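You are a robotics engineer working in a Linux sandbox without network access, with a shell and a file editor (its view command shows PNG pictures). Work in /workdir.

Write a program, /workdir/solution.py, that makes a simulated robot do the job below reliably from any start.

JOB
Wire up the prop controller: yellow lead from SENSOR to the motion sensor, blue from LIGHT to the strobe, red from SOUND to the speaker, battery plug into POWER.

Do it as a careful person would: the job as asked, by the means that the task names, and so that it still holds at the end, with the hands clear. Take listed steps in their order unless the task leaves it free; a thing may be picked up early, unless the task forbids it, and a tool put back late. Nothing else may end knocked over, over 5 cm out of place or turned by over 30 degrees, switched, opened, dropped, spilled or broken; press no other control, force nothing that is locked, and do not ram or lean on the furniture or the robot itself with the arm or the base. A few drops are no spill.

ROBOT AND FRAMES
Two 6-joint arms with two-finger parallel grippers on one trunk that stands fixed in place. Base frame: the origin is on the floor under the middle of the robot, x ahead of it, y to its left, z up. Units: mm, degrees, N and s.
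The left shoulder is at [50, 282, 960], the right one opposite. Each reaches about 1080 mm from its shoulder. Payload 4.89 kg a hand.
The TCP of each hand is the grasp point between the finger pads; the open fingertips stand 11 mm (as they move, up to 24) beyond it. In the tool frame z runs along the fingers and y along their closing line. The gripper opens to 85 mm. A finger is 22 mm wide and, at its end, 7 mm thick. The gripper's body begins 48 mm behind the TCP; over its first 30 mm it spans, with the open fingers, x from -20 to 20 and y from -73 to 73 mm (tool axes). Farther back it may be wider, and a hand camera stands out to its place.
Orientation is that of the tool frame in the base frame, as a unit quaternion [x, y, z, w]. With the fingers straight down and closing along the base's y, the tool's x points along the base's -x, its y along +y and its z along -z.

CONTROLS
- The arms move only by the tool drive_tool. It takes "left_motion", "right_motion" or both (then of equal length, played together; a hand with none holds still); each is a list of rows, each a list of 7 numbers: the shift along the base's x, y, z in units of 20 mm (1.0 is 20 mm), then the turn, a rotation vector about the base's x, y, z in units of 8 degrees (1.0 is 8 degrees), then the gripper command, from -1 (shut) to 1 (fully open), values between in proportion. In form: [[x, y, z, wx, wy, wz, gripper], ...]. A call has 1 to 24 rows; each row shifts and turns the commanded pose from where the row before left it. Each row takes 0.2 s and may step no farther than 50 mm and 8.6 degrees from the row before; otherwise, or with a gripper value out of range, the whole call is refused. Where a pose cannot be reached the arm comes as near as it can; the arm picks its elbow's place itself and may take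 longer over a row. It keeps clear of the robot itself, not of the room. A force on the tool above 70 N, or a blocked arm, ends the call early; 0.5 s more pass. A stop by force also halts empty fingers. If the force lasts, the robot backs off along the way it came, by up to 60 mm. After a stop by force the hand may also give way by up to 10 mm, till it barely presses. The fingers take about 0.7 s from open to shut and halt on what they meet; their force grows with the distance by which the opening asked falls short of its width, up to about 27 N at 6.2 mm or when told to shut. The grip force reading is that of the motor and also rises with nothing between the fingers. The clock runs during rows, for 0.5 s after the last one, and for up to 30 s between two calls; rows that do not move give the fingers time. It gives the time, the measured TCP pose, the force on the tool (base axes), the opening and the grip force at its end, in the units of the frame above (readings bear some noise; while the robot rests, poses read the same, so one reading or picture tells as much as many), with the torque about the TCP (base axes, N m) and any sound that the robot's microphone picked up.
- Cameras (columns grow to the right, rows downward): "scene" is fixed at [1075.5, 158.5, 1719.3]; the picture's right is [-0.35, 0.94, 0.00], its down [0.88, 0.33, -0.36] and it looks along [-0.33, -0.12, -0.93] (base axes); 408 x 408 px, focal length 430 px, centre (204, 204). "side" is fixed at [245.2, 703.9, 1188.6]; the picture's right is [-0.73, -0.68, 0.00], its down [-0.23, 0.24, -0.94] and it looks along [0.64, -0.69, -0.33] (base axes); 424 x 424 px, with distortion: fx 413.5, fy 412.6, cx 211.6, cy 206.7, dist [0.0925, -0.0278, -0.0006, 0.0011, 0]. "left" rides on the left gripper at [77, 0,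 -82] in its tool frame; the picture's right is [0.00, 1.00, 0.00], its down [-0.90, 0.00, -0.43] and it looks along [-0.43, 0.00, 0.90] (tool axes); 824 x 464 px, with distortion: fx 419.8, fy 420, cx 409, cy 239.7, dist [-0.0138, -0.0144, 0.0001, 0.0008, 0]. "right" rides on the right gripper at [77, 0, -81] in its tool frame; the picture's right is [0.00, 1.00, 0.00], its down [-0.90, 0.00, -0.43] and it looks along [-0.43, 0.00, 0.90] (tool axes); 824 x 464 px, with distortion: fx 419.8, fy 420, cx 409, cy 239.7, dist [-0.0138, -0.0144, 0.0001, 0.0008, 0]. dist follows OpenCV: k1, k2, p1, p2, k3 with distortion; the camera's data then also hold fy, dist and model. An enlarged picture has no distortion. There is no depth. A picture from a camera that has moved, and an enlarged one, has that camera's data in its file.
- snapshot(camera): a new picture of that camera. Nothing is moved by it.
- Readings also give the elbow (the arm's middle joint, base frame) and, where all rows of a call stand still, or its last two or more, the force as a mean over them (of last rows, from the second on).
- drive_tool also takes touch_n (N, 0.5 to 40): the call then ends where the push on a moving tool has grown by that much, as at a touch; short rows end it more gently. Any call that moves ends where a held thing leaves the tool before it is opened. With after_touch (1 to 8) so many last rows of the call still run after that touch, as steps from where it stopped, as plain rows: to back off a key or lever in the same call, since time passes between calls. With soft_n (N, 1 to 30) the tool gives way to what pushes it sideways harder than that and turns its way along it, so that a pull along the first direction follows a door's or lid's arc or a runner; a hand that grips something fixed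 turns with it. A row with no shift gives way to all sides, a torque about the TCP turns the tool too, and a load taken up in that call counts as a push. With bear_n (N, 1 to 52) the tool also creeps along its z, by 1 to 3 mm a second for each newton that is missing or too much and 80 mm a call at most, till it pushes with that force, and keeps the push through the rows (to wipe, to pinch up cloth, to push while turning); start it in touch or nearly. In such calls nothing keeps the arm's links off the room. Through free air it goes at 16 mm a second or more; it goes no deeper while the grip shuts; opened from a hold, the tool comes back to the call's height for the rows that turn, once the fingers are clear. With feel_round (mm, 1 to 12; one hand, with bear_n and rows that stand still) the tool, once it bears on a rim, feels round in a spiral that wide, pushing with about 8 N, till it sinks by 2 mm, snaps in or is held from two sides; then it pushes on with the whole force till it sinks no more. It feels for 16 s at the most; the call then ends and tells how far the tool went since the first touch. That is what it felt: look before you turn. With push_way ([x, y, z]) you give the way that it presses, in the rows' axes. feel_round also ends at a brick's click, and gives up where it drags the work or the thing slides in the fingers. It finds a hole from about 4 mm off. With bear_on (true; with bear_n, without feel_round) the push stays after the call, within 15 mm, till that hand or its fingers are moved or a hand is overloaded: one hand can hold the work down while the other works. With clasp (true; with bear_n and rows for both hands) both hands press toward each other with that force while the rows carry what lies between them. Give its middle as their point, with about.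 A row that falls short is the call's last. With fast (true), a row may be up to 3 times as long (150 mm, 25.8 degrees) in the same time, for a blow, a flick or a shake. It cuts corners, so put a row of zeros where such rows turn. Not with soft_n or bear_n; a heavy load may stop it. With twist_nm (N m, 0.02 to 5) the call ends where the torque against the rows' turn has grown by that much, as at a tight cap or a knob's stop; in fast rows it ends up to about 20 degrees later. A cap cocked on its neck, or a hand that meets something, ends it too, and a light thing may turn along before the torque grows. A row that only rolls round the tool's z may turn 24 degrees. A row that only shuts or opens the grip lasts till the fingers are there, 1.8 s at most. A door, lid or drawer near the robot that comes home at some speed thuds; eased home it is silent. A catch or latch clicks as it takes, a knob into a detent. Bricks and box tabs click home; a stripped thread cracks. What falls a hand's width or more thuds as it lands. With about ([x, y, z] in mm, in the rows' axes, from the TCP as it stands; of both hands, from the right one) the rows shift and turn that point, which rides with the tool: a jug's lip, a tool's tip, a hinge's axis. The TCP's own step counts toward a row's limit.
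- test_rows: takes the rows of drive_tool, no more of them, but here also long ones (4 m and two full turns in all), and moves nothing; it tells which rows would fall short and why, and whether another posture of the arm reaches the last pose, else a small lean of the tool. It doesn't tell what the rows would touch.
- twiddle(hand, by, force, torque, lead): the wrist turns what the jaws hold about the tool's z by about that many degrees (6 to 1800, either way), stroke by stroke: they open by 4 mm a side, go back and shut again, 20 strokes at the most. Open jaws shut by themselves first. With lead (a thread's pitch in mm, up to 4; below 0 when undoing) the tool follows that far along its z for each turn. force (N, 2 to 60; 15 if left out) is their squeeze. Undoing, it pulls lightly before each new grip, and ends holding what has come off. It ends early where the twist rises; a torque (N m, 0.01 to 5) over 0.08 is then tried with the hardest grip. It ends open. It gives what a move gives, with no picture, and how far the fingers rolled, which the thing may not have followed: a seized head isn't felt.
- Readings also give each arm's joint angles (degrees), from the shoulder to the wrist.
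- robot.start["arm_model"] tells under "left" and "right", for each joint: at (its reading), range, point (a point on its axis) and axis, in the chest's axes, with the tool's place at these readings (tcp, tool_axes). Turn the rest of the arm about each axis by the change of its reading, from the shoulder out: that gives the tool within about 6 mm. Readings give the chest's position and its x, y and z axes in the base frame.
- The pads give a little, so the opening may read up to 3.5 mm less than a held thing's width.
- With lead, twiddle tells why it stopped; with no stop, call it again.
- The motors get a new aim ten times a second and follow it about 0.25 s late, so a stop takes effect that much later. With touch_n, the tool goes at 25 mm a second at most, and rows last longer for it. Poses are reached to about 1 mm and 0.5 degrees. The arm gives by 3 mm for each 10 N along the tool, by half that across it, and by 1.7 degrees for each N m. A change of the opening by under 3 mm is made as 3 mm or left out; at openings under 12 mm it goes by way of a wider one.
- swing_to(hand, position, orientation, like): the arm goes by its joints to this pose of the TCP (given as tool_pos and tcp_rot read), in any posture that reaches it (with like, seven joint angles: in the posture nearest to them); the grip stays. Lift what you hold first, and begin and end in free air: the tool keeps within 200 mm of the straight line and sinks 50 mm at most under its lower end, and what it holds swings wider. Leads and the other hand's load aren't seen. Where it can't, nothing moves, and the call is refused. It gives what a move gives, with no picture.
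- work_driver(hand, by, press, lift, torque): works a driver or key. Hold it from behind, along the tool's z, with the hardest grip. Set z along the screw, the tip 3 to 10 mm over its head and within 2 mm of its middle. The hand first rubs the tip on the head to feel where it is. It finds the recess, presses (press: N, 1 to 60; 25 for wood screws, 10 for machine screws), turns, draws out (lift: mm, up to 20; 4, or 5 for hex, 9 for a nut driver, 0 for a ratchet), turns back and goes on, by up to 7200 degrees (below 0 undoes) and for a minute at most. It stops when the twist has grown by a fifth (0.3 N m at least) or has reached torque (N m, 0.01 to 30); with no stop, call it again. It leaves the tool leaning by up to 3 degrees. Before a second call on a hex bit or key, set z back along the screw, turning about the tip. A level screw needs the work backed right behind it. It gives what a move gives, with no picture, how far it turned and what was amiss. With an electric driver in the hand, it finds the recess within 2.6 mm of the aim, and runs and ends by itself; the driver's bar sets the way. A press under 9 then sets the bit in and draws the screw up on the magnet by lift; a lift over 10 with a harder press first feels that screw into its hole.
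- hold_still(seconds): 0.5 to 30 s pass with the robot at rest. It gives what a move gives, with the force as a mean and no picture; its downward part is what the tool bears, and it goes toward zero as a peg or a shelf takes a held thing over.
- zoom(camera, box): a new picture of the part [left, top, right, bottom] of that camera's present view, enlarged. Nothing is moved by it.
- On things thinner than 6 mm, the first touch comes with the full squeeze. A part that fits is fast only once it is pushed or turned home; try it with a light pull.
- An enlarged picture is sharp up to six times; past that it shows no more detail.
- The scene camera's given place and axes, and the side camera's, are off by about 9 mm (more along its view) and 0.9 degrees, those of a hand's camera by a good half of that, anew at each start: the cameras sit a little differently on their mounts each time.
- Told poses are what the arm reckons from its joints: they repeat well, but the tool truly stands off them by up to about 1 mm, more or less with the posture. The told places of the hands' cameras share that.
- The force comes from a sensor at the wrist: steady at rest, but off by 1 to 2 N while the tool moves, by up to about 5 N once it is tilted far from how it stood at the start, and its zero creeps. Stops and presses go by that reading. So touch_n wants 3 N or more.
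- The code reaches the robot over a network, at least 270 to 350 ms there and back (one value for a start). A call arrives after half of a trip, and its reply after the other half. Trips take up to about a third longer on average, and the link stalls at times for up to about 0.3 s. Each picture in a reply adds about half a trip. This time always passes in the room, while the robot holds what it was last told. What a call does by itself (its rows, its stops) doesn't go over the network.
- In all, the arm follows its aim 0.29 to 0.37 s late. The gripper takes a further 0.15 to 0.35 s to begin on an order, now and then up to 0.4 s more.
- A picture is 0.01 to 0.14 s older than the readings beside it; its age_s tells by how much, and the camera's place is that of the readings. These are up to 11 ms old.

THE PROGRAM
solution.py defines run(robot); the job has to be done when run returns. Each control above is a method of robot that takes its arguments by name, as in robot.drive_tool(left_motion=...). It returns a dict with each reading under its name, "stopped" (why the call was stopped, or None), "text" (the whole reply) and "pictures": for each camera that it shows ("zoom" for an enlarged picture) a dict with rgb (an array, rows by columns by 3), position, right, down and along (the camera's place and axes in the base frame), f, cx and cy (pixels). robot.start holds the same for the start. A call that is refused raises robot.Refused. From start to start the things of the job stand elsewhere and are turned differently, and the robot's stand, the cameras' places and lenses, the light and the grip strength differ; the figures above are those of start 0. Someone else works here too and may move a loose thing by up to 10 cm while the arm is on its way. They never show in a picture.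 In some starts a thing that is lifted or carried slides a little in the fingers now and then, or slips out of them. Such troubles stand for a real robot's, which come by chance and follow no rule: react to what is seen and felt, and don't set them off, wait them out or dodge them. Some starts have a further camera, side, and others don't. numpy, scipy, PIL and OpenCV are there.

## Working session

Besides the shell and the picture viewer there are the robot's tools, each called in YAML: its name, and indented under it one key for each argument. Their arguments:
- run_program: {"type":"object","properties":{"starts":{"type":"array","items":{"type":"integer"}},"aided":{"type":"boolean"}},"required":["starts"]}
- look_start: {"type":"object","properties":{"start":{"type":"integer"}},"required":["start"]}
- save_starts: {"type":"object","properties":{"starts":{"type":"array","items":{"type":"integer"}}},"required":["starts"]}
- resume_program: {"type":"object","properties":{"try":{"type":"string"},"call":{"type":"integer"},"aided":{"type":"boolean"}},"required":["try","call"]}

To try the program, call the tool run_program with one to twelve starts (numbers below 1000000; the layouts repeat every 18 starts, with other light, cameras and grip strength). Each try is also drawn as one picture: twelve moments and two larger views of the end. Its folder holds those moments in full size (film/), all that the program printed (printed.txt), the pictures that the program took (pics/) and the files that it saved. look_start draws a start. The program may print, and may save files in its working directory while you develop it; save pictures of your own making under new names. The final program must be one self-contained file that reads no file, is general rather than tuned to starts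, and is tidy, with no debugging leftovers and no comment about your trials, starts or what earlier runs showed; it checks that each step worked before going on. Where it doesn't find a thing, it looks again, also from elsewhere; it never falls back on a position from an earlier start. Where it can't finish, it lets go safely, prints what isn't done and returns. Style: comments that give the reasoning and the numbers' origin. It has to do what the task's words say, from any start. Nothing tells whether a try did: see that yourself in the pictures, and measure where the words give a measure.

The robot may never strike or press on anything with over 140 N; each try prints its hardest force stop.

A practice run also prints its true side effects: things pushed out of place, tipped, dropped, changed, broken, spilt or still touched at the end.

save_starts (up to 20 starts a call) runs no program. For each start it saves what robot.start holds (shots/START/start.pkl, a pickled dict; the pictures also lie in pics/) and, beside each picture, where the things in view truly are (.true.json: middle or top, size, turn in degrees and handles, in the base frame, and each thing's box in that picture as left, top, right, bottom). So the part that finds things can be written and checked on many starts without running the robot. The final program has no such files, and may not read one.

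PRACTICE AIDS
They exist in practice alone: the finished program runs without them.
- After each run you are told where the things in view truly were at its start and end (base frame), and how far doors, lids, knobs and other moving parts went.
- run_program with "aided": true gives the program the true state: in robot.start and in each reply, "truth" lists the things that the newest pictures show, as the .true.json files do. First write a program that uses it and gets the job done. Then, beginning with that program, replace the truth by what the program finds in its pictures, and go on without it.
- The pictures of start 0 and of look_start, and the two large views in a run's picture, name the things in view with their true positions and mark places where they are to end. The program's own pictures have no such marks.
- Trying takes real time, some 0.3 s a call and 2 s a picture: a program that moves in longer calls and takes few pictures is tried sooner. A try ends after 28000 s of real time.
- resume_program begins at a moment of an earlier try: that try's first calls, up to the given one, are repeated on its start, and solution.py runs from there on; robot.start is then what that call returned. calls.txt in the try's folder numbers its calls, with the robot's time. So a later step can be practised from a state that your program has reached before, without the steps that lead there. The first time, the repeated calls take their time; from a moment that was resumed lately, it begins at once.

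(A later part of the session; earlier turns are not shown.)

```bash
cd /workdir; ls; wc -l src/*.py dev/*.py; cat src/p0_head.py src/p1_cam.py src/p2_board.py
```

```text
__pycache__
dev
pics
runs
shots
solution.py
src
start0
  116 src/p0_head.py
   84 src/p1_cam.py
  204 src/p2_board.py
  267 src/p3_plug.py
  128 src/p4_arm.py
  218 src/p5_rig.py
  172 src/p6_grip.py
  248 src/p7_job.py
   62 dev/ba0.py
   21 dev/col.py
   37 dev/e1.py
   20 dev/e2.py
   23 dev/e3.py
   26 dev/e4.py
   12 dev/e5.py
   56 dev/lib.py
   36 dev/load.py
   12 dev/montage.py
   29 dev/reach.py
   15 dev/sheet.py
   16 dev/show.py
   20 dev/t1.py
   20 dev/t2.py
   10 dev/t3.py
    9 dev/t4.py
   18 dev/t5.py
   22 dev/t6.py
   17 dev/t7.py
   15 dev/t8.py
   37 dev/wrap.py
 1970 total
"""Wire up the prop controller.

The jacks face up and the plugs lie flat on the table.  A plug is therefore
taken with the fingers slanted along it, so that one quarter turn of the wrist
stands it on its pin with the hand on the robot's side of the board, clear of
the leads.  The holes leave under 1 mm of play, so the free hand's camera
measures the pin against the jack's ring before the plug is pushed home.

Lengths are in mm, angles in degrees, forces in N, places in the base frame.
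"""
from collections import namedtuple
from dataclasses import dataclass, field, replace

import cv2
import numpy as np
from scipy import ndimage
from scipy.optimize import least_squares
from scipy.spatial import cKDTree
from scipy.spatial.transform import Rotation

UP = np.array([0.0, 0.0, 1.0])
HANDS = ("left", "right")


class Failed(Exception):
    """A step did not work; the text says which."""


# ---------------------------------------------------------------- geometry

def unit(v):
    v = np.asarray(v, float)
    return v / np.maximum(np.linalg.norm(v, axis=-1, keepdims=True), 1e-12)


def dot(a, b):
    return np.sum(a * b, -1)


def length(v):
    return np.linalg.norm(v, axis=-1)


def combinations(*choices):
    """One array per list of choices; together they run through all combinations."""
    return [a.ravel() for a in np.meshgrid(*choices, indexing="ij")]


def turn(rotvec):
    """Rotation matrix of a rotation vector in degrees."""
    return Rotation.from_rotvec(np.array(rotvec, float), degrees=True).as_matrix()


def turn_between(before, after):
    """Rotation vector that takes one orientation to the other."""
    return Rotation.from_matrix(after @ np.swapaxes(before, -1, -2)).as_rotvec(degrees=True)


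def frame(z, x):
    """Orientation with this z axis and its x axis as near to x as can be."""
    z, x = np.broadcast_arrays(unit(z), x)
    x = unit(x - dot(x, z)[..., None] * z)
    return np.stack([x, np.cross(z, x), z], -1)


def heading(degrees):
    """Level unit vector(s), counted from the base's x towards its y."""
    a = np.radians(degrees)
    return np.stack([np.cos(a), np.sin(a), np.zeros_like(a)], -1)


def bearing(v):
    return float(np.degrees(np.arctan2(v[1], v[0])))


def angle_between(a, b):
    return float(np.degrees(np.arccos(np.clip(np.dot(unit(a), unit(b)), -1, 1))))


def align(a, b):
    """Rotation vector of the smallest turn that takes direction a to direction b."""
    return unit(np.cross(a, b)) * angle_between(a, b)


def ramp(x, zero, one):
    """A soft threshold: 0 at `zero`, 1 at `one`."""
    return np.clip((x - zero) / (one - zero), 0, 1)


def box_distance(points, low, high):
    """Distance of points from an axis-parallel box, below 0 inside it."""
    out = np.maximum(np.subtract(low, points), np.subtract(points, high))
    return length(np.maximum(out, 0)) + np.minimum(out.max(-1), 0)


def box_hides(eye, points, low, high):
    """Whether an axis-parallel box stands between the eye and each point."""
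    way = points - eye
    way = np.where(np.abs(way) < 1e-6, 1e-6, way)
    a, b = np.subtract(low, eye) / way, np.subtract(high, eye) / way
    enter, leave = np.minimum(a, b).max(-1), np.maximum(a, b).min(-1)
    return (enter < leave) & (enter < 1) & (leave > 0)


def hidden(eye, points, place, axes, boxes):
    """Whether any of the boxes, given in a frame of their own, hides each point."""
    eye, points = (eye - place) @ axes, (points - place) @ axes
    middle = points.reshape(-1, 3).mean(0)
    spread = np.abs(points - middle).reshape(-1, 3).max(0)
    result = np.zeros(points.shape[:-1], bool)
    for low, high in boxes:
        if box_hides(eye, middle, low - spread, high + spread):  # else it is far from them all
            result |= box_hides(eye, points, low, high)
    return result


# ---------------------------------------------------------------- pictures

class View:
    """A picture with its camera, corrected for the camera's tint and its mount's error.

    The error is a shift and a rotation vector, both in the camera's own axes.
    """

    def __init__(self, camera, picture, mount, tint):
        self.camera = camera
        self.rgb = np.asarray(picture["rgb"] / tint, np.float32)
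        self.focal = np.array([picture["f"], picture.get("fy", picture["f"])])
        self.centre = np.array([picture["cx"], picture["cy"]])
        self.dist = np.asarray(picture.get("dist", np.zeros(5)), float)
        self.told_place = np.asarray(picture["position"], float)
        self.told_axes = frame(picture["along"], picture["right"])
        self.screens = []  # (place, axes, boxes) of the things that block this view
        self.remount(mount)

    def remount(self, mount):
        self.place = self.told_place + self.told_axes @ mount[:3]
        self.axes = self.told_axes @ turn(mount[3:])

    def project(self, points):
        q = (np.asarray(points, float) - self.place) @ self.axes
        # The lens formula holds only within the field of view; what lies
        # farther out or behind is put well outside the picture.
        depth = np.maximum(q[..., 2], 1e-3)
        x, y = np.clip(q[..., 0] / depth, -1.4, 1.4), np.clip(q[..., 1] / depth, -1.1, 1.1)
        k1, k2, p1, p2, k3 = self.dist
        r = x * x + y * y
        gain = 1 + r * (k1 + r * (k2 + r * k3))
        bent = np.stack([x * gain + 2 * p1 * x * y + p2 * (r + 2 * x * x),
                         y * gain + 2 * p2 * x * y + p1 * (r + 2 * y * y)], -1)
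        return self.centre + self.focal * bent

    def colours(self, pixels):
        """Colours at an array of pixel places that has two or more axes before the last."""
        at = pixels.reshape(len(pixels), -1, 2).astype(np.float32)
        found = cv2.remap(self.rgb, at, None, cv2.INTER_LINEAR, borderMode=cv2.BORDER_REPLICATE)
        return found.reshape(pixels.shape[:-1] + (3,))

    def frames(self, points):
        pixels = self.project(points)
        size = np.array(self.rgb.shape[1::-1])
        return np.all((pixels > 1) & (pixels < size - 2), -1)

    def sees(self, points):
        """Whether each point is in the picture and behind none of the screens."""
        seen = self.frames(points)
        for place, axes, boxes in self.screens:
            seen &= ~hidden(self.place, points, place, axes, boxes)
        return seen

    def grain(self, point):
        """The size of a pixel at this point."""
        return float(np.dot(point - self.place, self.axes[:, 2]) / self.focal[0])


def likeness(rgb, colour):
    """How much each pixel looks like a paint, from 0 to 1.

    Ratios of the channels keep their value in shade.  As logarithms of
    (red/green, blue/green) they measure: table (-0.1, -0.15), yellow
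    (0.2, -1.0), blue (-0.35, 0.4), red (0.85, -0.2), the controller's orange
    (0.55, -0.65), the board's wood (0.2, -0.4), black (0.03, -0.05).  The 8
    keeps the grain of dark pixels from counting.
    """
    r, g, b = np.moveaxis(np.log(rgb + 8), -1, 0)
    warm, cool = r - g, b - g
    if colour == "yellow":
        return ramp(cool, -0.45, -0.7) * ramp(warm, 0.48, 0.36)
    if colour == "blue":
        return ramp(cool - warm, 0.2, 0.45)
    if colour == "red":
        return ramp(warm, 0.25, 0.5) * ramp(cool + 0.45 * warm, -0.22, -0.08)
    if colour == "orange":
        return ramp(warm, 0.3, 0.42) * ramp(cool + 0.45 * warm, -0.08, -0.22)
    # Black plastic reads 15 to 50, up to 90 where it shines, and is grey; the
    # table stays green and the wood brown in shade.
    grey = ramp(np.abs(cool - warm + 0.08), 0.3, 0.18) * ramp(-(warm + cool) / 2, 0.09, 0.05)
    return ramp(rgb.max(-1), 115, 90) * np.maximum(grey, ramp(rgb.max(-1), 34, 24))


# ---------------------------------------------------------------- the board

# The board's own frame: origin on the table under the middle of the
# controller's row of jacks, x towards the far side of the boxes, y towards the
# battery.  The measures are triangulated from hand-camera pictures.
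JACKS = {  # name: (place along the row, height, colour of the ring)
    "speaker": (-208.5, 55.0, "red"),
    "strobe": (-127.0, 41.0, "blue"),
    "SOUND": (-63.0, 45.0, "red"),
    "LIGHT": (-21.0, 45.0, "blue"),
    "SENSOR": (21.0, 45.0, "yellow"),
    "POWER": (63.0, 45.0, "black"),
    "motion sensor": (127.0, 41.0, "yellow"),
}
RING_RADIUS = 10.3  # of the painted ring, which has a thin white rim
# Weights of the log channels that rise from a ring's paint to its rim and box.
RIM_RISE = {"red": (0, 0.6, 0.4), "blue": (0.7, 0.3, 0), "yellow": (0, 0, 1), "black": (0.6, 0.4, 0)}
WHITE = np.array([172.0, 164.0, 148.0])  # the motion sensor's case in an average camera
BOARD_BOXES = [
    ((-38, -268, 0), (90, 260, 11)),   # the plank
    ((-28, -249, 0), (80, -168, 55)),  # speaker
    ((-28, -154, 0), (70, -100, 41)),  # strobe
    ((17, -139, 0), (41, -115, 55)),   # its dome
    ((-28, -86, 0), (56, 86, 45)),     # controller
    ((-28, 100, 0), (70, 154, 41)),    # motion sensor
    ((17, 115, 0), (41, 139, 55)),     # its dome
    ((-28, 170, 0), (70, 237, 47)),    # battery
]
BATTERY_OUTLET = (70.0, 203.0, 25.0)  # where the black lead leaves it
TABLE_EDGE = -81.0  # the board is screwed down along the table's near edge


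@dataclass
class Board:
    origin: np.ndarray
    yaw: float
    seated: set = field(default_factory=set)  # the jacks that hold a plug
    wary: bool = False  # whether the room in which their leads arch counts as taken

    @property
    def axes(self):
        return turn(UP * self.yaw)

    @property
    def table(self):
        return self.origin[2]

    def to_base(self, local):
        return self.origin + np.asarray(local, float) @ self.axes.T

    def to_local(self, points):
        return (np.asarray(points, float) - self.origin) @ self.axes

    def jack(self, name):
        along, height, _ = JACKS[name]
        return self.to_base([0, along, height])

    def boxes(self):
        """The plank, the boxes on it and the plugs that stand in the jacks."""
        boxes = list(BOARD_BOXES)
        for name in sorted(self.seated):
            y, z, _ = JACKS[name]
            boxes.append(((-8, y - 8, z), (8, y + 8, z + BODY_LENGTH)))
            boxes.append(((-4, y - 4, z), (4, y + 4, z + BODY_LENGTH + 25)))  # sleeve and lead
            if self.wary:
                boxes.append(((-10, y - 15, 0), (70, y + 15, z + BODY_LENGTH + 45)))
        return boxes

    def distance(self, points):
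        local = self.to_local(points)
        return np.min([box_distance(local, low, high) for low, high in self.boxes()], 0)

    def above_table(self, points, cover=0.0):
        """Distance of points from the table, or from a layer that covers it."""
        local = self.to_local(points)
        return np.maximum(local[..., 2] - cover, TABLE_EDGE - local[..., 0])


def level_grid(low, high, pitch, height):
    x, y = np.meshgrid(np.arange(low[0], high[0], pitch), np.arange(low[1], high[1], pitch),
                       indexing="ij")
    return np.stack([x, y, np.full_like(x, height, float)], -1)


def spot_board(view, tables):
    """The board's rough pose from one picture, or None.

    Each blue disc is tried as the LIGHT jack, at each yaw and at each of the
    given table heights, against the pattern of rings on an orange box.
    """
    pitch, low = 2.5, np.array([250.0, -900.0])
    marks = [(0, y, z, colour) for y, z, colour in JACKS.values() if colour != "black"]
    marks += [(x, y, 45, "orange") for x, y in ((0, -42), (0, 42), (22, -70), (22, 70))]
    spots = np.array([m[:3] for m in marks], float) - [0, *JACKS["LIGHT"][:2]]
    yaws = np.arange(-180, 180, 1.0)
    spots = spots @ turn(yaws[:, None] * UP).transpose(0, 2, 1)
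    best, best_score = None, 0.6
    for table in tables:
        grid = level_grid(low, (1400, 900), pitch, table + JACKS["LIGHT"][1])
        rgb, framed = view.colours(view.project(grid)), view.frames(grid)
        maps = {colour: ndimage.gaussian_filter(likeness(rgb, colour) * framed, 4 / pitch)
                for colour in ("red", "blue", "yellow", "orange")}
        peaks = (maps["blue"] > 0.5) & (maps["blue"] == ndimage.maximum_filter(maps["blue"], 7))
        for light in grid[peaks][:60]:
            # Marks at other heights are followed along their rays to this plane.
            rays = light + spots - view.place
            cells = (view.place + rays * (light[2] - view.place[2]) / rays[..., 2:])[..., :2]
            cells = (cells - low) / pitch
            score = np.mean([ndimage.map_coordinates(maps[mark[3]], cells[:, k].T, order=1)
                             for k, mark in enumerate(marks)], 0)
            if score.max() > best_score:
                best_score, yaw = score.max(), yaws[score.argmax()]
                best = Board(light - turn(UP * yaw) @ [0, *JACKS["LIGHT"][:2]], yaw)
    return best


def read_tint(views, board):
    """A camera's gain in each channel, from the motion sensor's white case."""
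    case = board.to_base(level_grid((-26, 102), (68, 152), 3, JACKS["motion sensor"][1]))
    pixels = [view.colours(view.project(case))[view.sees(case)] for view in views]
    return np.median(np.concatenate(pixels), 0) / WHITE


def find_ring(view, name, guess, reach=5.0):
    """The middle of a jack's ring near a guess, at the guess's height, or None.

    A circle is fitted to the paint's edge, part of which may be hidden by a
    plug or a lead.
    """
    pitch = 0.2
    span = RING_RADIUS + reach + 3
    grid = guess + level_grid((-span, -span), (span, span), pitch, 0)
    blur = max(0.25, 0.4 * view.grain(guess)) / pitch
    white = np.log(view.colours(view.project(grid)) + 40) @ RIM_RISE[JACKS[name][2]]
    white = ndimage.gaussian_filter(white, blur)
    spokes = heading(np.arange(0, 360, 5.0))[:, :2]
    seen = view.sees(guess + RING_RADIUS * np.pad(spokes, ((0, 0), (0, 1))) + 0.5 * UP)
    if seen.mean() < 0.45:
        return None
    spokes = spokes[seen]

    def rise(centres, radii):
        def at(r):
            cells = (centres + spokes[:, None] * r[:, None] + span) / pitch
            return ndimage.map_coordinates(white, np.moveaxis(cells, -1, 0), order=1)
        return at(radii + blur * pitch) - at(radii - blur * pitch)

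    tries = level_grid((-reach, -reach), (reach, reach), 0.4, 0)[..., :2].reshape(-1, 1, 1, 2)
    votes = np.clip(rise(tries, np.array([RING_RADIUS - 0.2])), -0.05, 0.15).mean((1, 2))
    centre = tries[votes.argmax(), 0, 0]
    radii = RING_RADIUS + np.arange(-1.8, 1.2, 0.05)
    model = np.column_stack([spokes, np.ones(len(spokes))])
    for _ in range(2):
        rises = rise(centre, radii)
        edge = radii[rises.argmax(1)]
        fit = least_squares(lambda v: model @ v - edge, [0, 0, np.median(edge)],
                            loss="cauchy", f_scale=0.12)
        centre = centre + fit.x[:2]
    on_rim = (np.abs(fit.fun) < 0.3) & (rises.max(1) > 0.03)
    if on_rim.sum() < 30 or not -1.3 < fit.x[2] - RING_RADIUS < 0.6:
        return None
    return guess + [*centre, 0]


def register(view, board, names):
    """Shift a view's camera so that it sees the named rings where they are.

    This takes out what is left of the arm's and the mount's errors near those
    rings.  Returns whether any of them was found.
    """
    rings = [(board.jack(name), find_ring(view, name, board.jack(name))) for name in names]
    misses = [jack - ring for jack, ring in rings if ring is not None]
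    if misses:
        view.place = view.place + np.median(misses, 0)
    return bool(misses)


def adjust(board, mounts, sightings):
    """Fit the board's pose and the cameras' mount errors to the rings seen.

    sightings: (view, jack's name, pixel).  Returns the board, the mounts and
    the typical miss in mm.
    """
    cameras = sorted({view.camera for view, _, _ in sightings})
    # The task gives about 9 mm and 0.9 degrees for the scene camera's error,
    # and a good half of that for a hand camera's.
    doubt = np.array([[9] * 3 + [0.9] * 3 if c == "scene" else [5] * 3 + [0.5] * 3 for c in cameras])

    def misses(v):
        trial, errors = Board(v[:3], v[3]), v[4:].reshape(-1, 6)
        out = []
        for view, name, pixel in sightings:
            view.remount(errors[cameras.index(view.camera)])
            jack = trial.jack(name)
            out.append((view.project(jack) - pixel) * view.grain(jack))
        return np.concatenate(out + [0.3 * (errors / doubt).ravel()])

    first = np.concatenate([board.origin, [board.yaw]] + [mounts[c] for c in cameras])
    fit = least_squares(misses, first, loss="soft_l1", f_scale=0.5)
    miss = float(np.median(np.abs(misses(fit.x)[:2 * len(sightings)])))
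    return (Board(fit.x[:3], fit.x[3]),
            {**mounts, **dict(zip(cameras, fit.x[4:].reshape(-1, 6)))}, miss)
```

```bash
cd /workdir; cat src/p3_plug.py src/p4_arm.py
```

```text
# ---------------------------------------------------------------- plugs

# Measured in close-ups: a body whose section is a square with round corners,
# a tapered sleeve behind it, and a round pin (length, radius) in front.
BODY_LENGTH, BODY_HALF, CORNER_RADIUS = 27.2, 7.0, 4.2
SLEEVE_LENGTH, SLEEVE_RADII = 9.2, (4.0, 2.8)
PINS = {"yellow": (13.0, 1.7), "blue": (13.0, 1.7), "red": (29.0, 3.1), "black": (9.0, 2.7)}
LEAD_RADIUS = 2.25


@dataclass
class Plug:
    colour: str
    face: np.ndarray  # where the pin leaves the body
    axis: np.ndarray  # towards the pin's tip
    flat: np.ndarray  # roughly the normal of one flat side
    score: float = 0.0

    def at(self, along):
        return self.face + np.multiply.outer(along, self.axis)

    @property
    def pin(self):
        return PINS[self.colour][0]

    @property
    def tip(self):
        return self.at(self.pin)

    @property
    def middle(self):
        return self.at(-BODY_LENGTH / 2)

    @property
    def tail(self):
        return self.at(-BODY_LENGTH - SLEEVE_LENGTH)

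    def to_tool(self, place, axes):
        return self.to_base(-place @ axes, axes.T)

    def to_base(self, place, axes):
        return replace(self, face=place + axes @ self.face, axis=axes @ self.axis,
                       flat=axes @ self.flat)


# Spots at which a plug shows its colour (weight above 0) or doesn't: along the
# axis from the face, across it, weight.  Sleeve and pin tell tail from tip.
SPOTS = np.array([(s, c, 1) for s in (-24.5, -19, -13.5, -8, -2.5) for c in (-5, 0, 5)]
                 + [(s, 0, 2) for s in (-30, -33, -36)]
                 + [(s, c, -1) for s in (-23, -17, -10, -4) for c in (-10.3, 10.3)]
                 + [(s, c, -1) for s in (-30, -35) for c in (-6.3, 6.3)]
                 + [(2.5, c, -1.5) for c in (-5.3, 5.3)] + [(s, 0, -1) for s in (4, 8, 18)])


def match(views, colour, faces, axes):
    """How well each of many poses of a plug fits the colours in the views, up to 1."""
    along, across, weight = SPOTS.T
    sums, counts = np.zeros((2, len(faces))), np.zeros((2, len(faces)))
    sides = np.array([weight * (weight > 0), -weight * (weight < 0)])
    for view in views:
        sight = unit(faces - view.place)
        side = unit(np.cross(axes, sight))
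        slant = np.abs(np.sum(axes * sight, -1))[:, None]
        # Seen at a slant, the body's ends reach farther along its axis.
        bulge = slant / np.sqrt(np.maximum(1 - slant ** 2, 0.05))
        bulge = bulge * np.sqrt(np.maximum((BODY_HALF + 1) ** 2 - across ** 2, 0))
        shifted = along + bulge * (weight < 0) * np.sign(along + BODY_LENGTH / 2)
        spots = faces[:, None] + shifted[..., None] * axes[:, None] + across[:, None] * side[:, None]
        seen = view.sees(spots)
        sums += sides @ (likeness(view.colours(view.project(spots)), colour) * seen).T
        counts += sides @ seen.T
    shares = sums / np.maximum(counts, 1e-6)
    # A plug of which little can be seen does not count as a good fit.
    enough = ramp((counts / sides.sum(1)[:, None]).min(0), 0.1, 0.55)
    return (shares[0] - shares[1]) * enough


def best_match(views, colour, middles, axes, flat=UP):
    """The best of all pairs of a body's middle and a direction."""
    middles, axes = np.repeat(middles, len(axes), 0), np.tile(axes, (len(middles), 1))
    faces = middles + axes * BODY_LENGTH / 2
    scores = match(views, colour, faces, axes)
    # Poses a millimetre apart fit alike; the middle of those is the best guess.
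    k = scores.argmax()
    alike = ((scores > scores[k] - 0.02) & (axes @ axes[k] > 0.9)
             & (np.linalg.norm(middles - middles[k], axis=1) < 5))
    return Plug(colour, faces[alike].mean(0), unit(axes[alike].mean(0)), flat, float(scores[k]))


def directions(tilts, pitch):
    """Unit vectors about `pitch` degrees apart, at each of some tilts from the level."""
    return np.concatenate([
        np.cos(tilt) * heading(np.linspace(0, 360, int(360 * np.cos(tilt) / pitch) + 1, endpoint=False))
        + np.sin(tilt) * UP for tilt in np.radians(tilts)])


def refine(views, plug, reach, swing):
    """The best match among poses shifted level by up to `reach` and turned by up to `swing`."""
    shifts = level_grid((-reach, -reach), (reach + 0.1, reach + 0.1), max(1.0, reach / 6), 0)
    hinge = frame(plug.axis, plug.flat)[:, 0]
    axes = turn(np.linspace(-swing, swing, 7)[:, None] * hinge) @ plug.axis
    return best_match(views, plug.colour, plug.middle + shifts.reshape(-1, 3), axes, plug.flat)


def thick_spots(view, colour, board):
    """Places on the table where the colour shows a patch as thick as a plug, but no larger."""
    pitch = 2.0
    grid = board.to_base(level_grid((-200, -520), (480, 520), pitch, BODY_HALF))
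    like = likeness(view.colours(view.project(grid)), colour) * view.frames(grid)
    # Blurred so, a body stands out by 0.65 and a lead by 0.4.
    bump = ndimage.gaussian_filter(like, 3.5 / pitch) - ndimage.gaussian_filter(like, 16 / pitch)
    peaks = (bump > 0.42) & (bump == ndimage.maximum_filter(bump, 11))
    return grid[peaks][np.argsort(-bump[peaks])][:20]


def find_plugs(views, colour, board, anywhere=False):
    """The loose plugs of a colour, the best fitting first.

    They are sought lying level on the table or the board, and with `anywhere`
    also leaning on something or hanging by their lead.
    """
    standing = [board.jack(name) + UP * BODY_LENGTH / 2 for name in board.seated]
    axes = directions(np.arange(-90, 91, 18) if anywhere else [0], 15)
    plugs = []
    for view in views:
        for spot in thick_spots(view, colour, board):
            ray = (view.place - spot) / (view.place[2] - spot[2])
            middles = spot + np.arange(0, 90, 3.7)[:, None] * ray
            gap = np.minimum(board.distance(middles), board.above_table(middles))
            seen = np.array([v.sees(middles) for v in views])
            shown = np.array([likeness(v.colours(v.project(middles[None]))[0], colour) for v in views])
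            # It takes two views to tell where a plug is that doesn't lie on anything.
            placed = (gap < BODY_HALF + 2.5) | (anywhere & (seen.sum(0) > 1))
            middles = middles[placed & (gap > 3) & seen.any(0) & np.all(~seen | (shown > 0.3), 0)]
            if not len(middles) or any(length(middles - plug).min() < 14 for plug in standing):
                continue
            plug = best_match(views, colour, middles, axes)
            if plug.score > 0.4:
                plug.flat = UP if abs(plug.axis[2]) < 0.9 else board.axes[:, 0]
                plugs.append(refine(views, refine(views, plug, 6, 18), 2, 6))
    plugs.sort(key=lambda p: -p.score)
    return [p for k, p in enumerate(plugs)
            if p.score > 0.6 and all(length(p.middle - q.middle) > 15 for q in plugs[:k])]


def outline(plug, eye):
    """Pieces of the plug's outline as seen from the eye.

    Returns for each its place in the frame (across, depth, axis), its
    direction, a point inside the plug, half its length and whether it is on
    the pin; and that frame.
    """
    sight = unit(plug.middle - eye)
    axes = frame(plug.axis, np.cross(plug.axis, sight))
    slant = float(np.dot(plug.axis, sight))
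    lean = np.sqrt(max(1 - slant ** 2, 0.02))
    bulge = abs(slant) / lean
    normals = heading(np.arange(1.5, 360, 3.0))
    roll = turn(UP * bearing(plug.flat @ axes))
    section = (np.sign(normals) * (BODY_HALF - CORNER_RADIUS) + normals * CORNER_RADIUS) @ roll.T
    normals = normals @ roll.T
    pin_length, pin_radius = PINS[plug.colour]
    taper = (SLEEVE_RADII[0] - SLEEVE_RADII[1]) / SLEEVE_LENGTH
    pieces = []
    for side in (-1, 1):
        widest = section[(side * normals[:, 0]).argmax()]
        for s in np.linspace(3.5 - BODY_LENGTH, -3.2, 7):
            pieces.append((widest + s * UP, UP, s * UP, 1.5, False))
        for back in np.arange(SLEEVE_LENGTH - 2, 1.5 + 6 * bulge, -3):
            s, r = -BODY_LENGTH - back, SLEEVE_RADII[0] - taper * back
            pieces.append(((side * r, 0, s), (side * taper, 0, 1), s * UP, 1.2, False))
        for s in np.arange(pin_length - 2.8, 1.5 + 6.5 * bulge, -2.5):
            pieces.append(((side * pin_radius, 0, s), UP, s * UP, 1.2, True))
    # At each end one half of the section is in outline.  Its edge is rounded
    # off by 1.2 mm.
    for out, s, stem in ((1, -1.2, pin_radius), (-1, 1.2 - BODY_LENGTH, SLEEVE_RADII[0])):
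        half = normals[:, 1] * out * slant * np.dot(axes[:, 1], sight) <= 0
        rim, facing = (section - 1.2 * normals)[half], normals[half]
        for across in (-5.0, -4.0, -3.0, 3.0, 4.0, 5.0):
            if abs(across) > stem + 0.7:
                k = np.abs(rim[:, 0] - across).argmin()
                normal = unit(facing[k] * abs(slant) + out * lean * abs(facing[k, 1]) * UP)
                pieces.append((rim[k] + s * UP + 1.2 * normal, np.cross(UP, facing[k]),
                               -BODY_LENGTH / 2 * UP, 0.4, False))
    return [np.array(column) for column in zip(*pieces)] + [axes]


def find_edges(view, plug, reach, with_pin):
    """Look across each piece of the outline for the plug's true edge.

    Returns, for the pieces in view, their places, the frame of those places,
    and the edges' pixels, outward normals and weights.
    """
    local, way, inner, half, on_pin, axes = outline(plug, view.place)
    points = plug.face + local @ axes.T
    grain = view.grain(plug.middle)
    pixels = view.project(points)
    tangent = unit(view.project(points + 0.1 * way @ axes.T) - pixels)
    normal = tangent[:, ::-1] * [1, -1]
    outward = np.sum(normal * (pixels - view.project(plug.face + inner @ axes.T)), 1)
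    normal *= np.sign(outward)[:, None]

    step = 0.05
    gap = int(max(0.25, grain) / step)
    offsets = np.arange(-int(reach / step) - 3 * gap, int(reach / step) + 3 * gap + 1) * step
    runs = np.linspace(-1, 1, 9)[None, :, None] * half[:, None, None] * tangent[:, None]
    samples = (pixels[:, None, None] + runs[:, None] / grain
               + offsets[None, :, None, None] * normal[:, None, None] / grain)
    rgb = ndimage.gaussian_filter1d(view.colours(samples).mean(2), gap / 2, axis=1)

    def shifted(values, by):
        return values[:, (3 + by) * gap:values.shape[1] - (3 - by) * gap]

    change = shifted(rgb, 1) - shifted(rgb, -1)
    contrast = np.linalg.norm(change / (shifted(rgb, 3) + shifted(rgb, -3) + 40), axis=-1)
    like = likeness(rgb, plug.colour)
    painted = (0.1 + 0.9 * shifted(like, -3)) * (1 - 0.7 * shifted(like, 3))
    strength = contrast * np.where(on_pin[:, None], 1.0, painted)
    offsets = shifted(offsets[None], 0)[0]
    found = (strength * np.exp(-0.7 * (offsets / reach) ** 2)).argmax(1)
    # The paint picks the edge; its place is where the contrast alone peaks.
    near = np.abs(np.arange(len(offsets)) - found[:, None]) <= gap
    peak = (contrast * near).argmax(1)
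    weight = ramp(strength[np.arange(len(found)), found], 0.02, 0.12)
    margin = unit((local - inner) @ axes.T)
    seen = view.sees(points + margin) & view.sees(points - margin) & (with_pin | ~on_pin)
    edges = pixels + normal * offsets[peak, None] / grain
    return local[seen], axes, edges[seen], normal[seen], weight[seen]


def fit_plug(views, plug, height_doubt=10.0, tilt_doubt=20.0):
    """Fit a plug's pose to its edges in the views, from a guess good to 2 mm.

    One view tells little about depth, so the doubts say how far the guess's
    height and tilt may be off.  The score is the share of the outline found.
    """
    guess = plug
    for reach, with_pin in ((3.0, False), (1.6, False), (0.9, True), (0.6, True)):
        found = [find_edges(view, plug, reach, with_pin) for view in views]
        weights = np.concatenate([f[4] for f in found])
        hinges = frame(plug.axis, plug.flat)[:, :2]
        slack = max(0.12, reach / 8)

        def moved(v):
            swing = turn(hinges @ v[3:])
            return plug.middle + v[:3] + swing @ (plug.face - plug.middle), swing

        def gaps(v):
            face, swing = moved(v)
            return np.concatenate([
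                np.sum((view.project(face + local @ (swing @ axes).T) - edges) * normal, 1)
                * view.grain(face) for view, (local, axes, edges, normal, _) in zip(views, found)])

        def misses(v):
            off = (plug.middle + v[:3] - guess.middle) / [10, 10, height_doubt]
            lean = np.degrees(moved(v)[1] @ plug.axis - guess.axis) / [20, 20, tilt_doubt]
            gap = gaps(v) / slack
            return np.concatenate([np.sign(gap) * np.sqrt(weights * np.log1p(gap ** 2)), off, lean])

        v = least_squares(misses, np.zeros(5), x_scale=[1, 1, 1, 3, 3]).x
        hits = np.sum(weights * (np.abs(gaps(v)) < 0.35))
        face, swing = moved(v)
        plug = Plug(plug.colour, face, swing @ plug.axis, swing @ plug.flat,
                    float(hits / max(len(weights), 12)))
    return plug


# ---------------------------------------------------------------- the arms' shape

# The left arm's measures, from robot.start["arm_model"]; the right arm mirrors it.
ARM_BASE = np.array([60.0, 420.0, 960.0])
UPPER_ARM, FOREARM, SIDE_STEP, WRIST_LINK, HAND_LENGTH = 425.0, 392.2, 134.0, 100.0, 242.1
JOINT_RANGES = np.array([(-95, 112), (-90, 164), (-66, 273), (10, 170), (-175, 175)])
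FINGERTIP, FINGER_HALF = 24.0, 11.0  # how far the nearly shut fingers reach; half their width
PROPS_HEIGHT = 35.0  # of the things that lie about beside the board
# Balls that cover the hand (tool frame) and then the arm, and their radii.
HAND_BALLS = np.array([(0, -28, -8), (0, 28, -8), (0, -38, -58), (0, 38, -58), (0, 0, -110),
                       (82, 0, -97)])
BALL_RADII = np.array([32, 32, 42, 42, 55, 24] + [45] * 3 + [50] * 5 + [48] * 5 + [68] * 6)

Posture = namedtuple("Posture", "slack roll balls")


def posture(hand, places, axes):
    """The arm's elbow-up posture at tool poses.

    slack: how far it is from its limits, in mm of reach with a joint's degree
    counted as 3 mm; roll: the last joint's angle; balls: the middles of the
    balls that cover it.
    """
    mirror = np.array([1, 1 if hand == "left" else -1, 1])
    x, z = axes[..., 0] * mirror, axes[..., 2] * mirror
    wrist = places * mirror - HAND_LENGTH * z - ARM_BASE
    aside = np.arcsin(SIDE_STEP / np.maximum(length(wrist[..., :2]), SIDE_STEP))
    ahead = heading(np.degrees(np.arctan2(wrist[..., 1], wrist[..., 0]) + aside))
    normal = np.cross(UP, ahead)  # of the plane in which the arm bends
    link = unit(np.cross(z, normal))
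    knuckle = wrist - WRIST_LINK * link
    out, high = dot(knuckle, ahead), knuckle[..., 2]
    reach = np.hypot(out, high)

    def corner(a, b, opposite):
        return np.arccos(np.clip((a * a + b * b - opposite * opposite) / (2 * a * b), -1, 1))

    lean = np.arctan2(out, high) - corner(UPPER_ARM, reach, FOREARM)
    bend = np.pi - corner(UPPER_ARM, FOREARM, reach)
    pitch = np.pi / 2 + lean + bend - np.arctan2(dot(link, ahead), link[..., 2])
    roll = np.arctan2(-dot(np.cross(link, x), z), -dot(link, x))
    joints = np.degrees(np.stack([lean, bend, pitch, np.arccos(-dot(z, normal)), roll], -1))
    spare = np.minimum(joints - JOINT_RANGES[:, 0], JOINT_RANGES[:, 1] - joints).min(-1)
    slack = np.minimum(UPPER_ARM + FOREARM - reach, 3 * spare)

    elbow = UPPER_ARM * (np.sin(lean)[..., None] * ahead + np.cos(lean)[..., None] * UP)
    fore_end = knuckle + SIDE_STEP * normal
    arm = [wrist + s * z for s in (95, 45, -15)]
    arm += [knuckle + s * link for s in (45, -15)] + [knuckle + s * normal for s in (50, 100, 145)]
    arm += [elbow + s * (fore_end - elbow) for s in np.linspace(0.15, 0.85, 5)]
    arm += [elbow] + [s * elbow - SIDE_STEP * normal for s in np.linspace(0.2, 1, 5)]
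    balls = np.concatenate([places[..., None, :] + HAND_BALLS @ np.swapaxes(axes, -1, -2),
                            (np.stack(arm, -2) + ARM_BASE) * mirror], -2)
    return Posture(slack, joints[..., 4] * mirror[1], balls)


def hand_boxes(opening):
    """Boxes that cover the hand, in the tool frame: four of the fingers, four
    of their linkage, then those of the gripper's body and of the camera."""
    half, w = opening / 2, FINGER_HALF
    tip = FINGERTIP - 13 * ramp(opening, 20, 85) ** 2  # the fingers swing back as they open
    boxes = []
    for x, y, z in ((w, (half, half + 7), (tip - 7, tip)),
                    (w, (half, half + 13), (tip - 37, tip - 7)),
                    (14, (half, half + 36), (tip - 68, tip - 37)),
                    (20, (0, 73), (-80, -44))):
        boxes += [((-x, y[0], z[0]), (x, y[1], z[1])), ((-x, -y[1], z[0]), (x, -y[0], z[1]))]
    return boxes + [((-38, -40, -145), (38, 40, -80)), ((-54, -20, -117), (-28, 20, -80)),
                    ((38, -12, -115), (99, 12, -90))]


def box_edges(low, high, pitch):
    """Points along the edges of a box."""
    lines = [np.linspace(a, b, int((b - a) / pitch) + 2) for a, b in zip(low, high)]
    points = np.column_stack(combinations(*lines))
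    return points[((points == low) | (points == high)).sum(1) >= 2]


def clearance(board, hand, places, axes, opening):
    """The room that hand and arm have at tool poses, less what each part should keep.

    The fingers may come right down to the work; the bulky parts keep some
    millimetres from the board and stay above whatever lies on the table.
    """
    room = []
    for k, (low, high) in enumerate(hand_boxes(opening)):
        pitch, margin, cover = (8, 0, 0) if k < 4 else (20, 3, 0) if k < 6 else (25, 5, PROPS_HEIGHT)
        points = places[..., None, :] + box_edges(low, high, pitch) @ np.swapaxes(axes, -1, -2)
        room.append(np.minimum(board.distance(points), board.above_table(points, cover)).min(-1) - margin)
    arm = slice(len(HAND_BALLS), None)
    balls = posture(hand, places, axes).balls[..., arm, :]
    gaps = np.minimum(board.distance(balls), board.above_table(balls, PROPS_HEIGHT))
    return np.min(room + [(gaps - BALL_RADII[arm] - 8).min(-1)], 0)


def arms_gap(balls, others):
    """The least distance between two arms, given by their balls."""
    gaps = length(balls[..., :, None, :] - others) - BALL_RADII[:, None] - BALL_RADII
    return gaps.min((-1, -2))


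def sweep(hand, start, goal, pivot=0.0, count=120):
    """Poses between two, with the point `pivot` along the tool's z going straight.

    The roll is spread evenly over the last joint's angle, so that the wrist
    takes the way round that its range allows.
    """
    s = np.linspace(0, 1, count)[:, None]
    axes = turn(s * align(start[1][:, 2], goal[1][:, 2])) @ start[1]
    first, last = (place + pivot * rot[:, 2] for place, rot in (start, goal))
    places = first + s * (last - first) - pivot * axes[..., 2]
    rolls = (1 - s) * posture(hand, *start).roll + s * posture(hand, *goal).roll
    return places, axes @ turn((rolls - posture(hand, places, axes).roll[:, None]) * UP)


def paced(places, axes, pace):
    """Those of many close poses that lie one row apart, without the first.

    A row may turn 8.6 degrees; 7 leaves room for the rounding to a pose.
    """
    effort = np.maximum(length(np.diff(places, axis=0)) / pace,
                        length(turn_between(axes[:-1], axes[1:])) / 7)
    effort = np.concatenate([[0], np.cumsum(effort + 1e-9)])
    marks = np.linspace(0, effort[-1], int(effort[-1]) + 2)[1:]
    picks = np.rint(np.interp(marks, effort, np.arange(len(effort)))).astype(int)
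    return places[picks], axes[picks]
```

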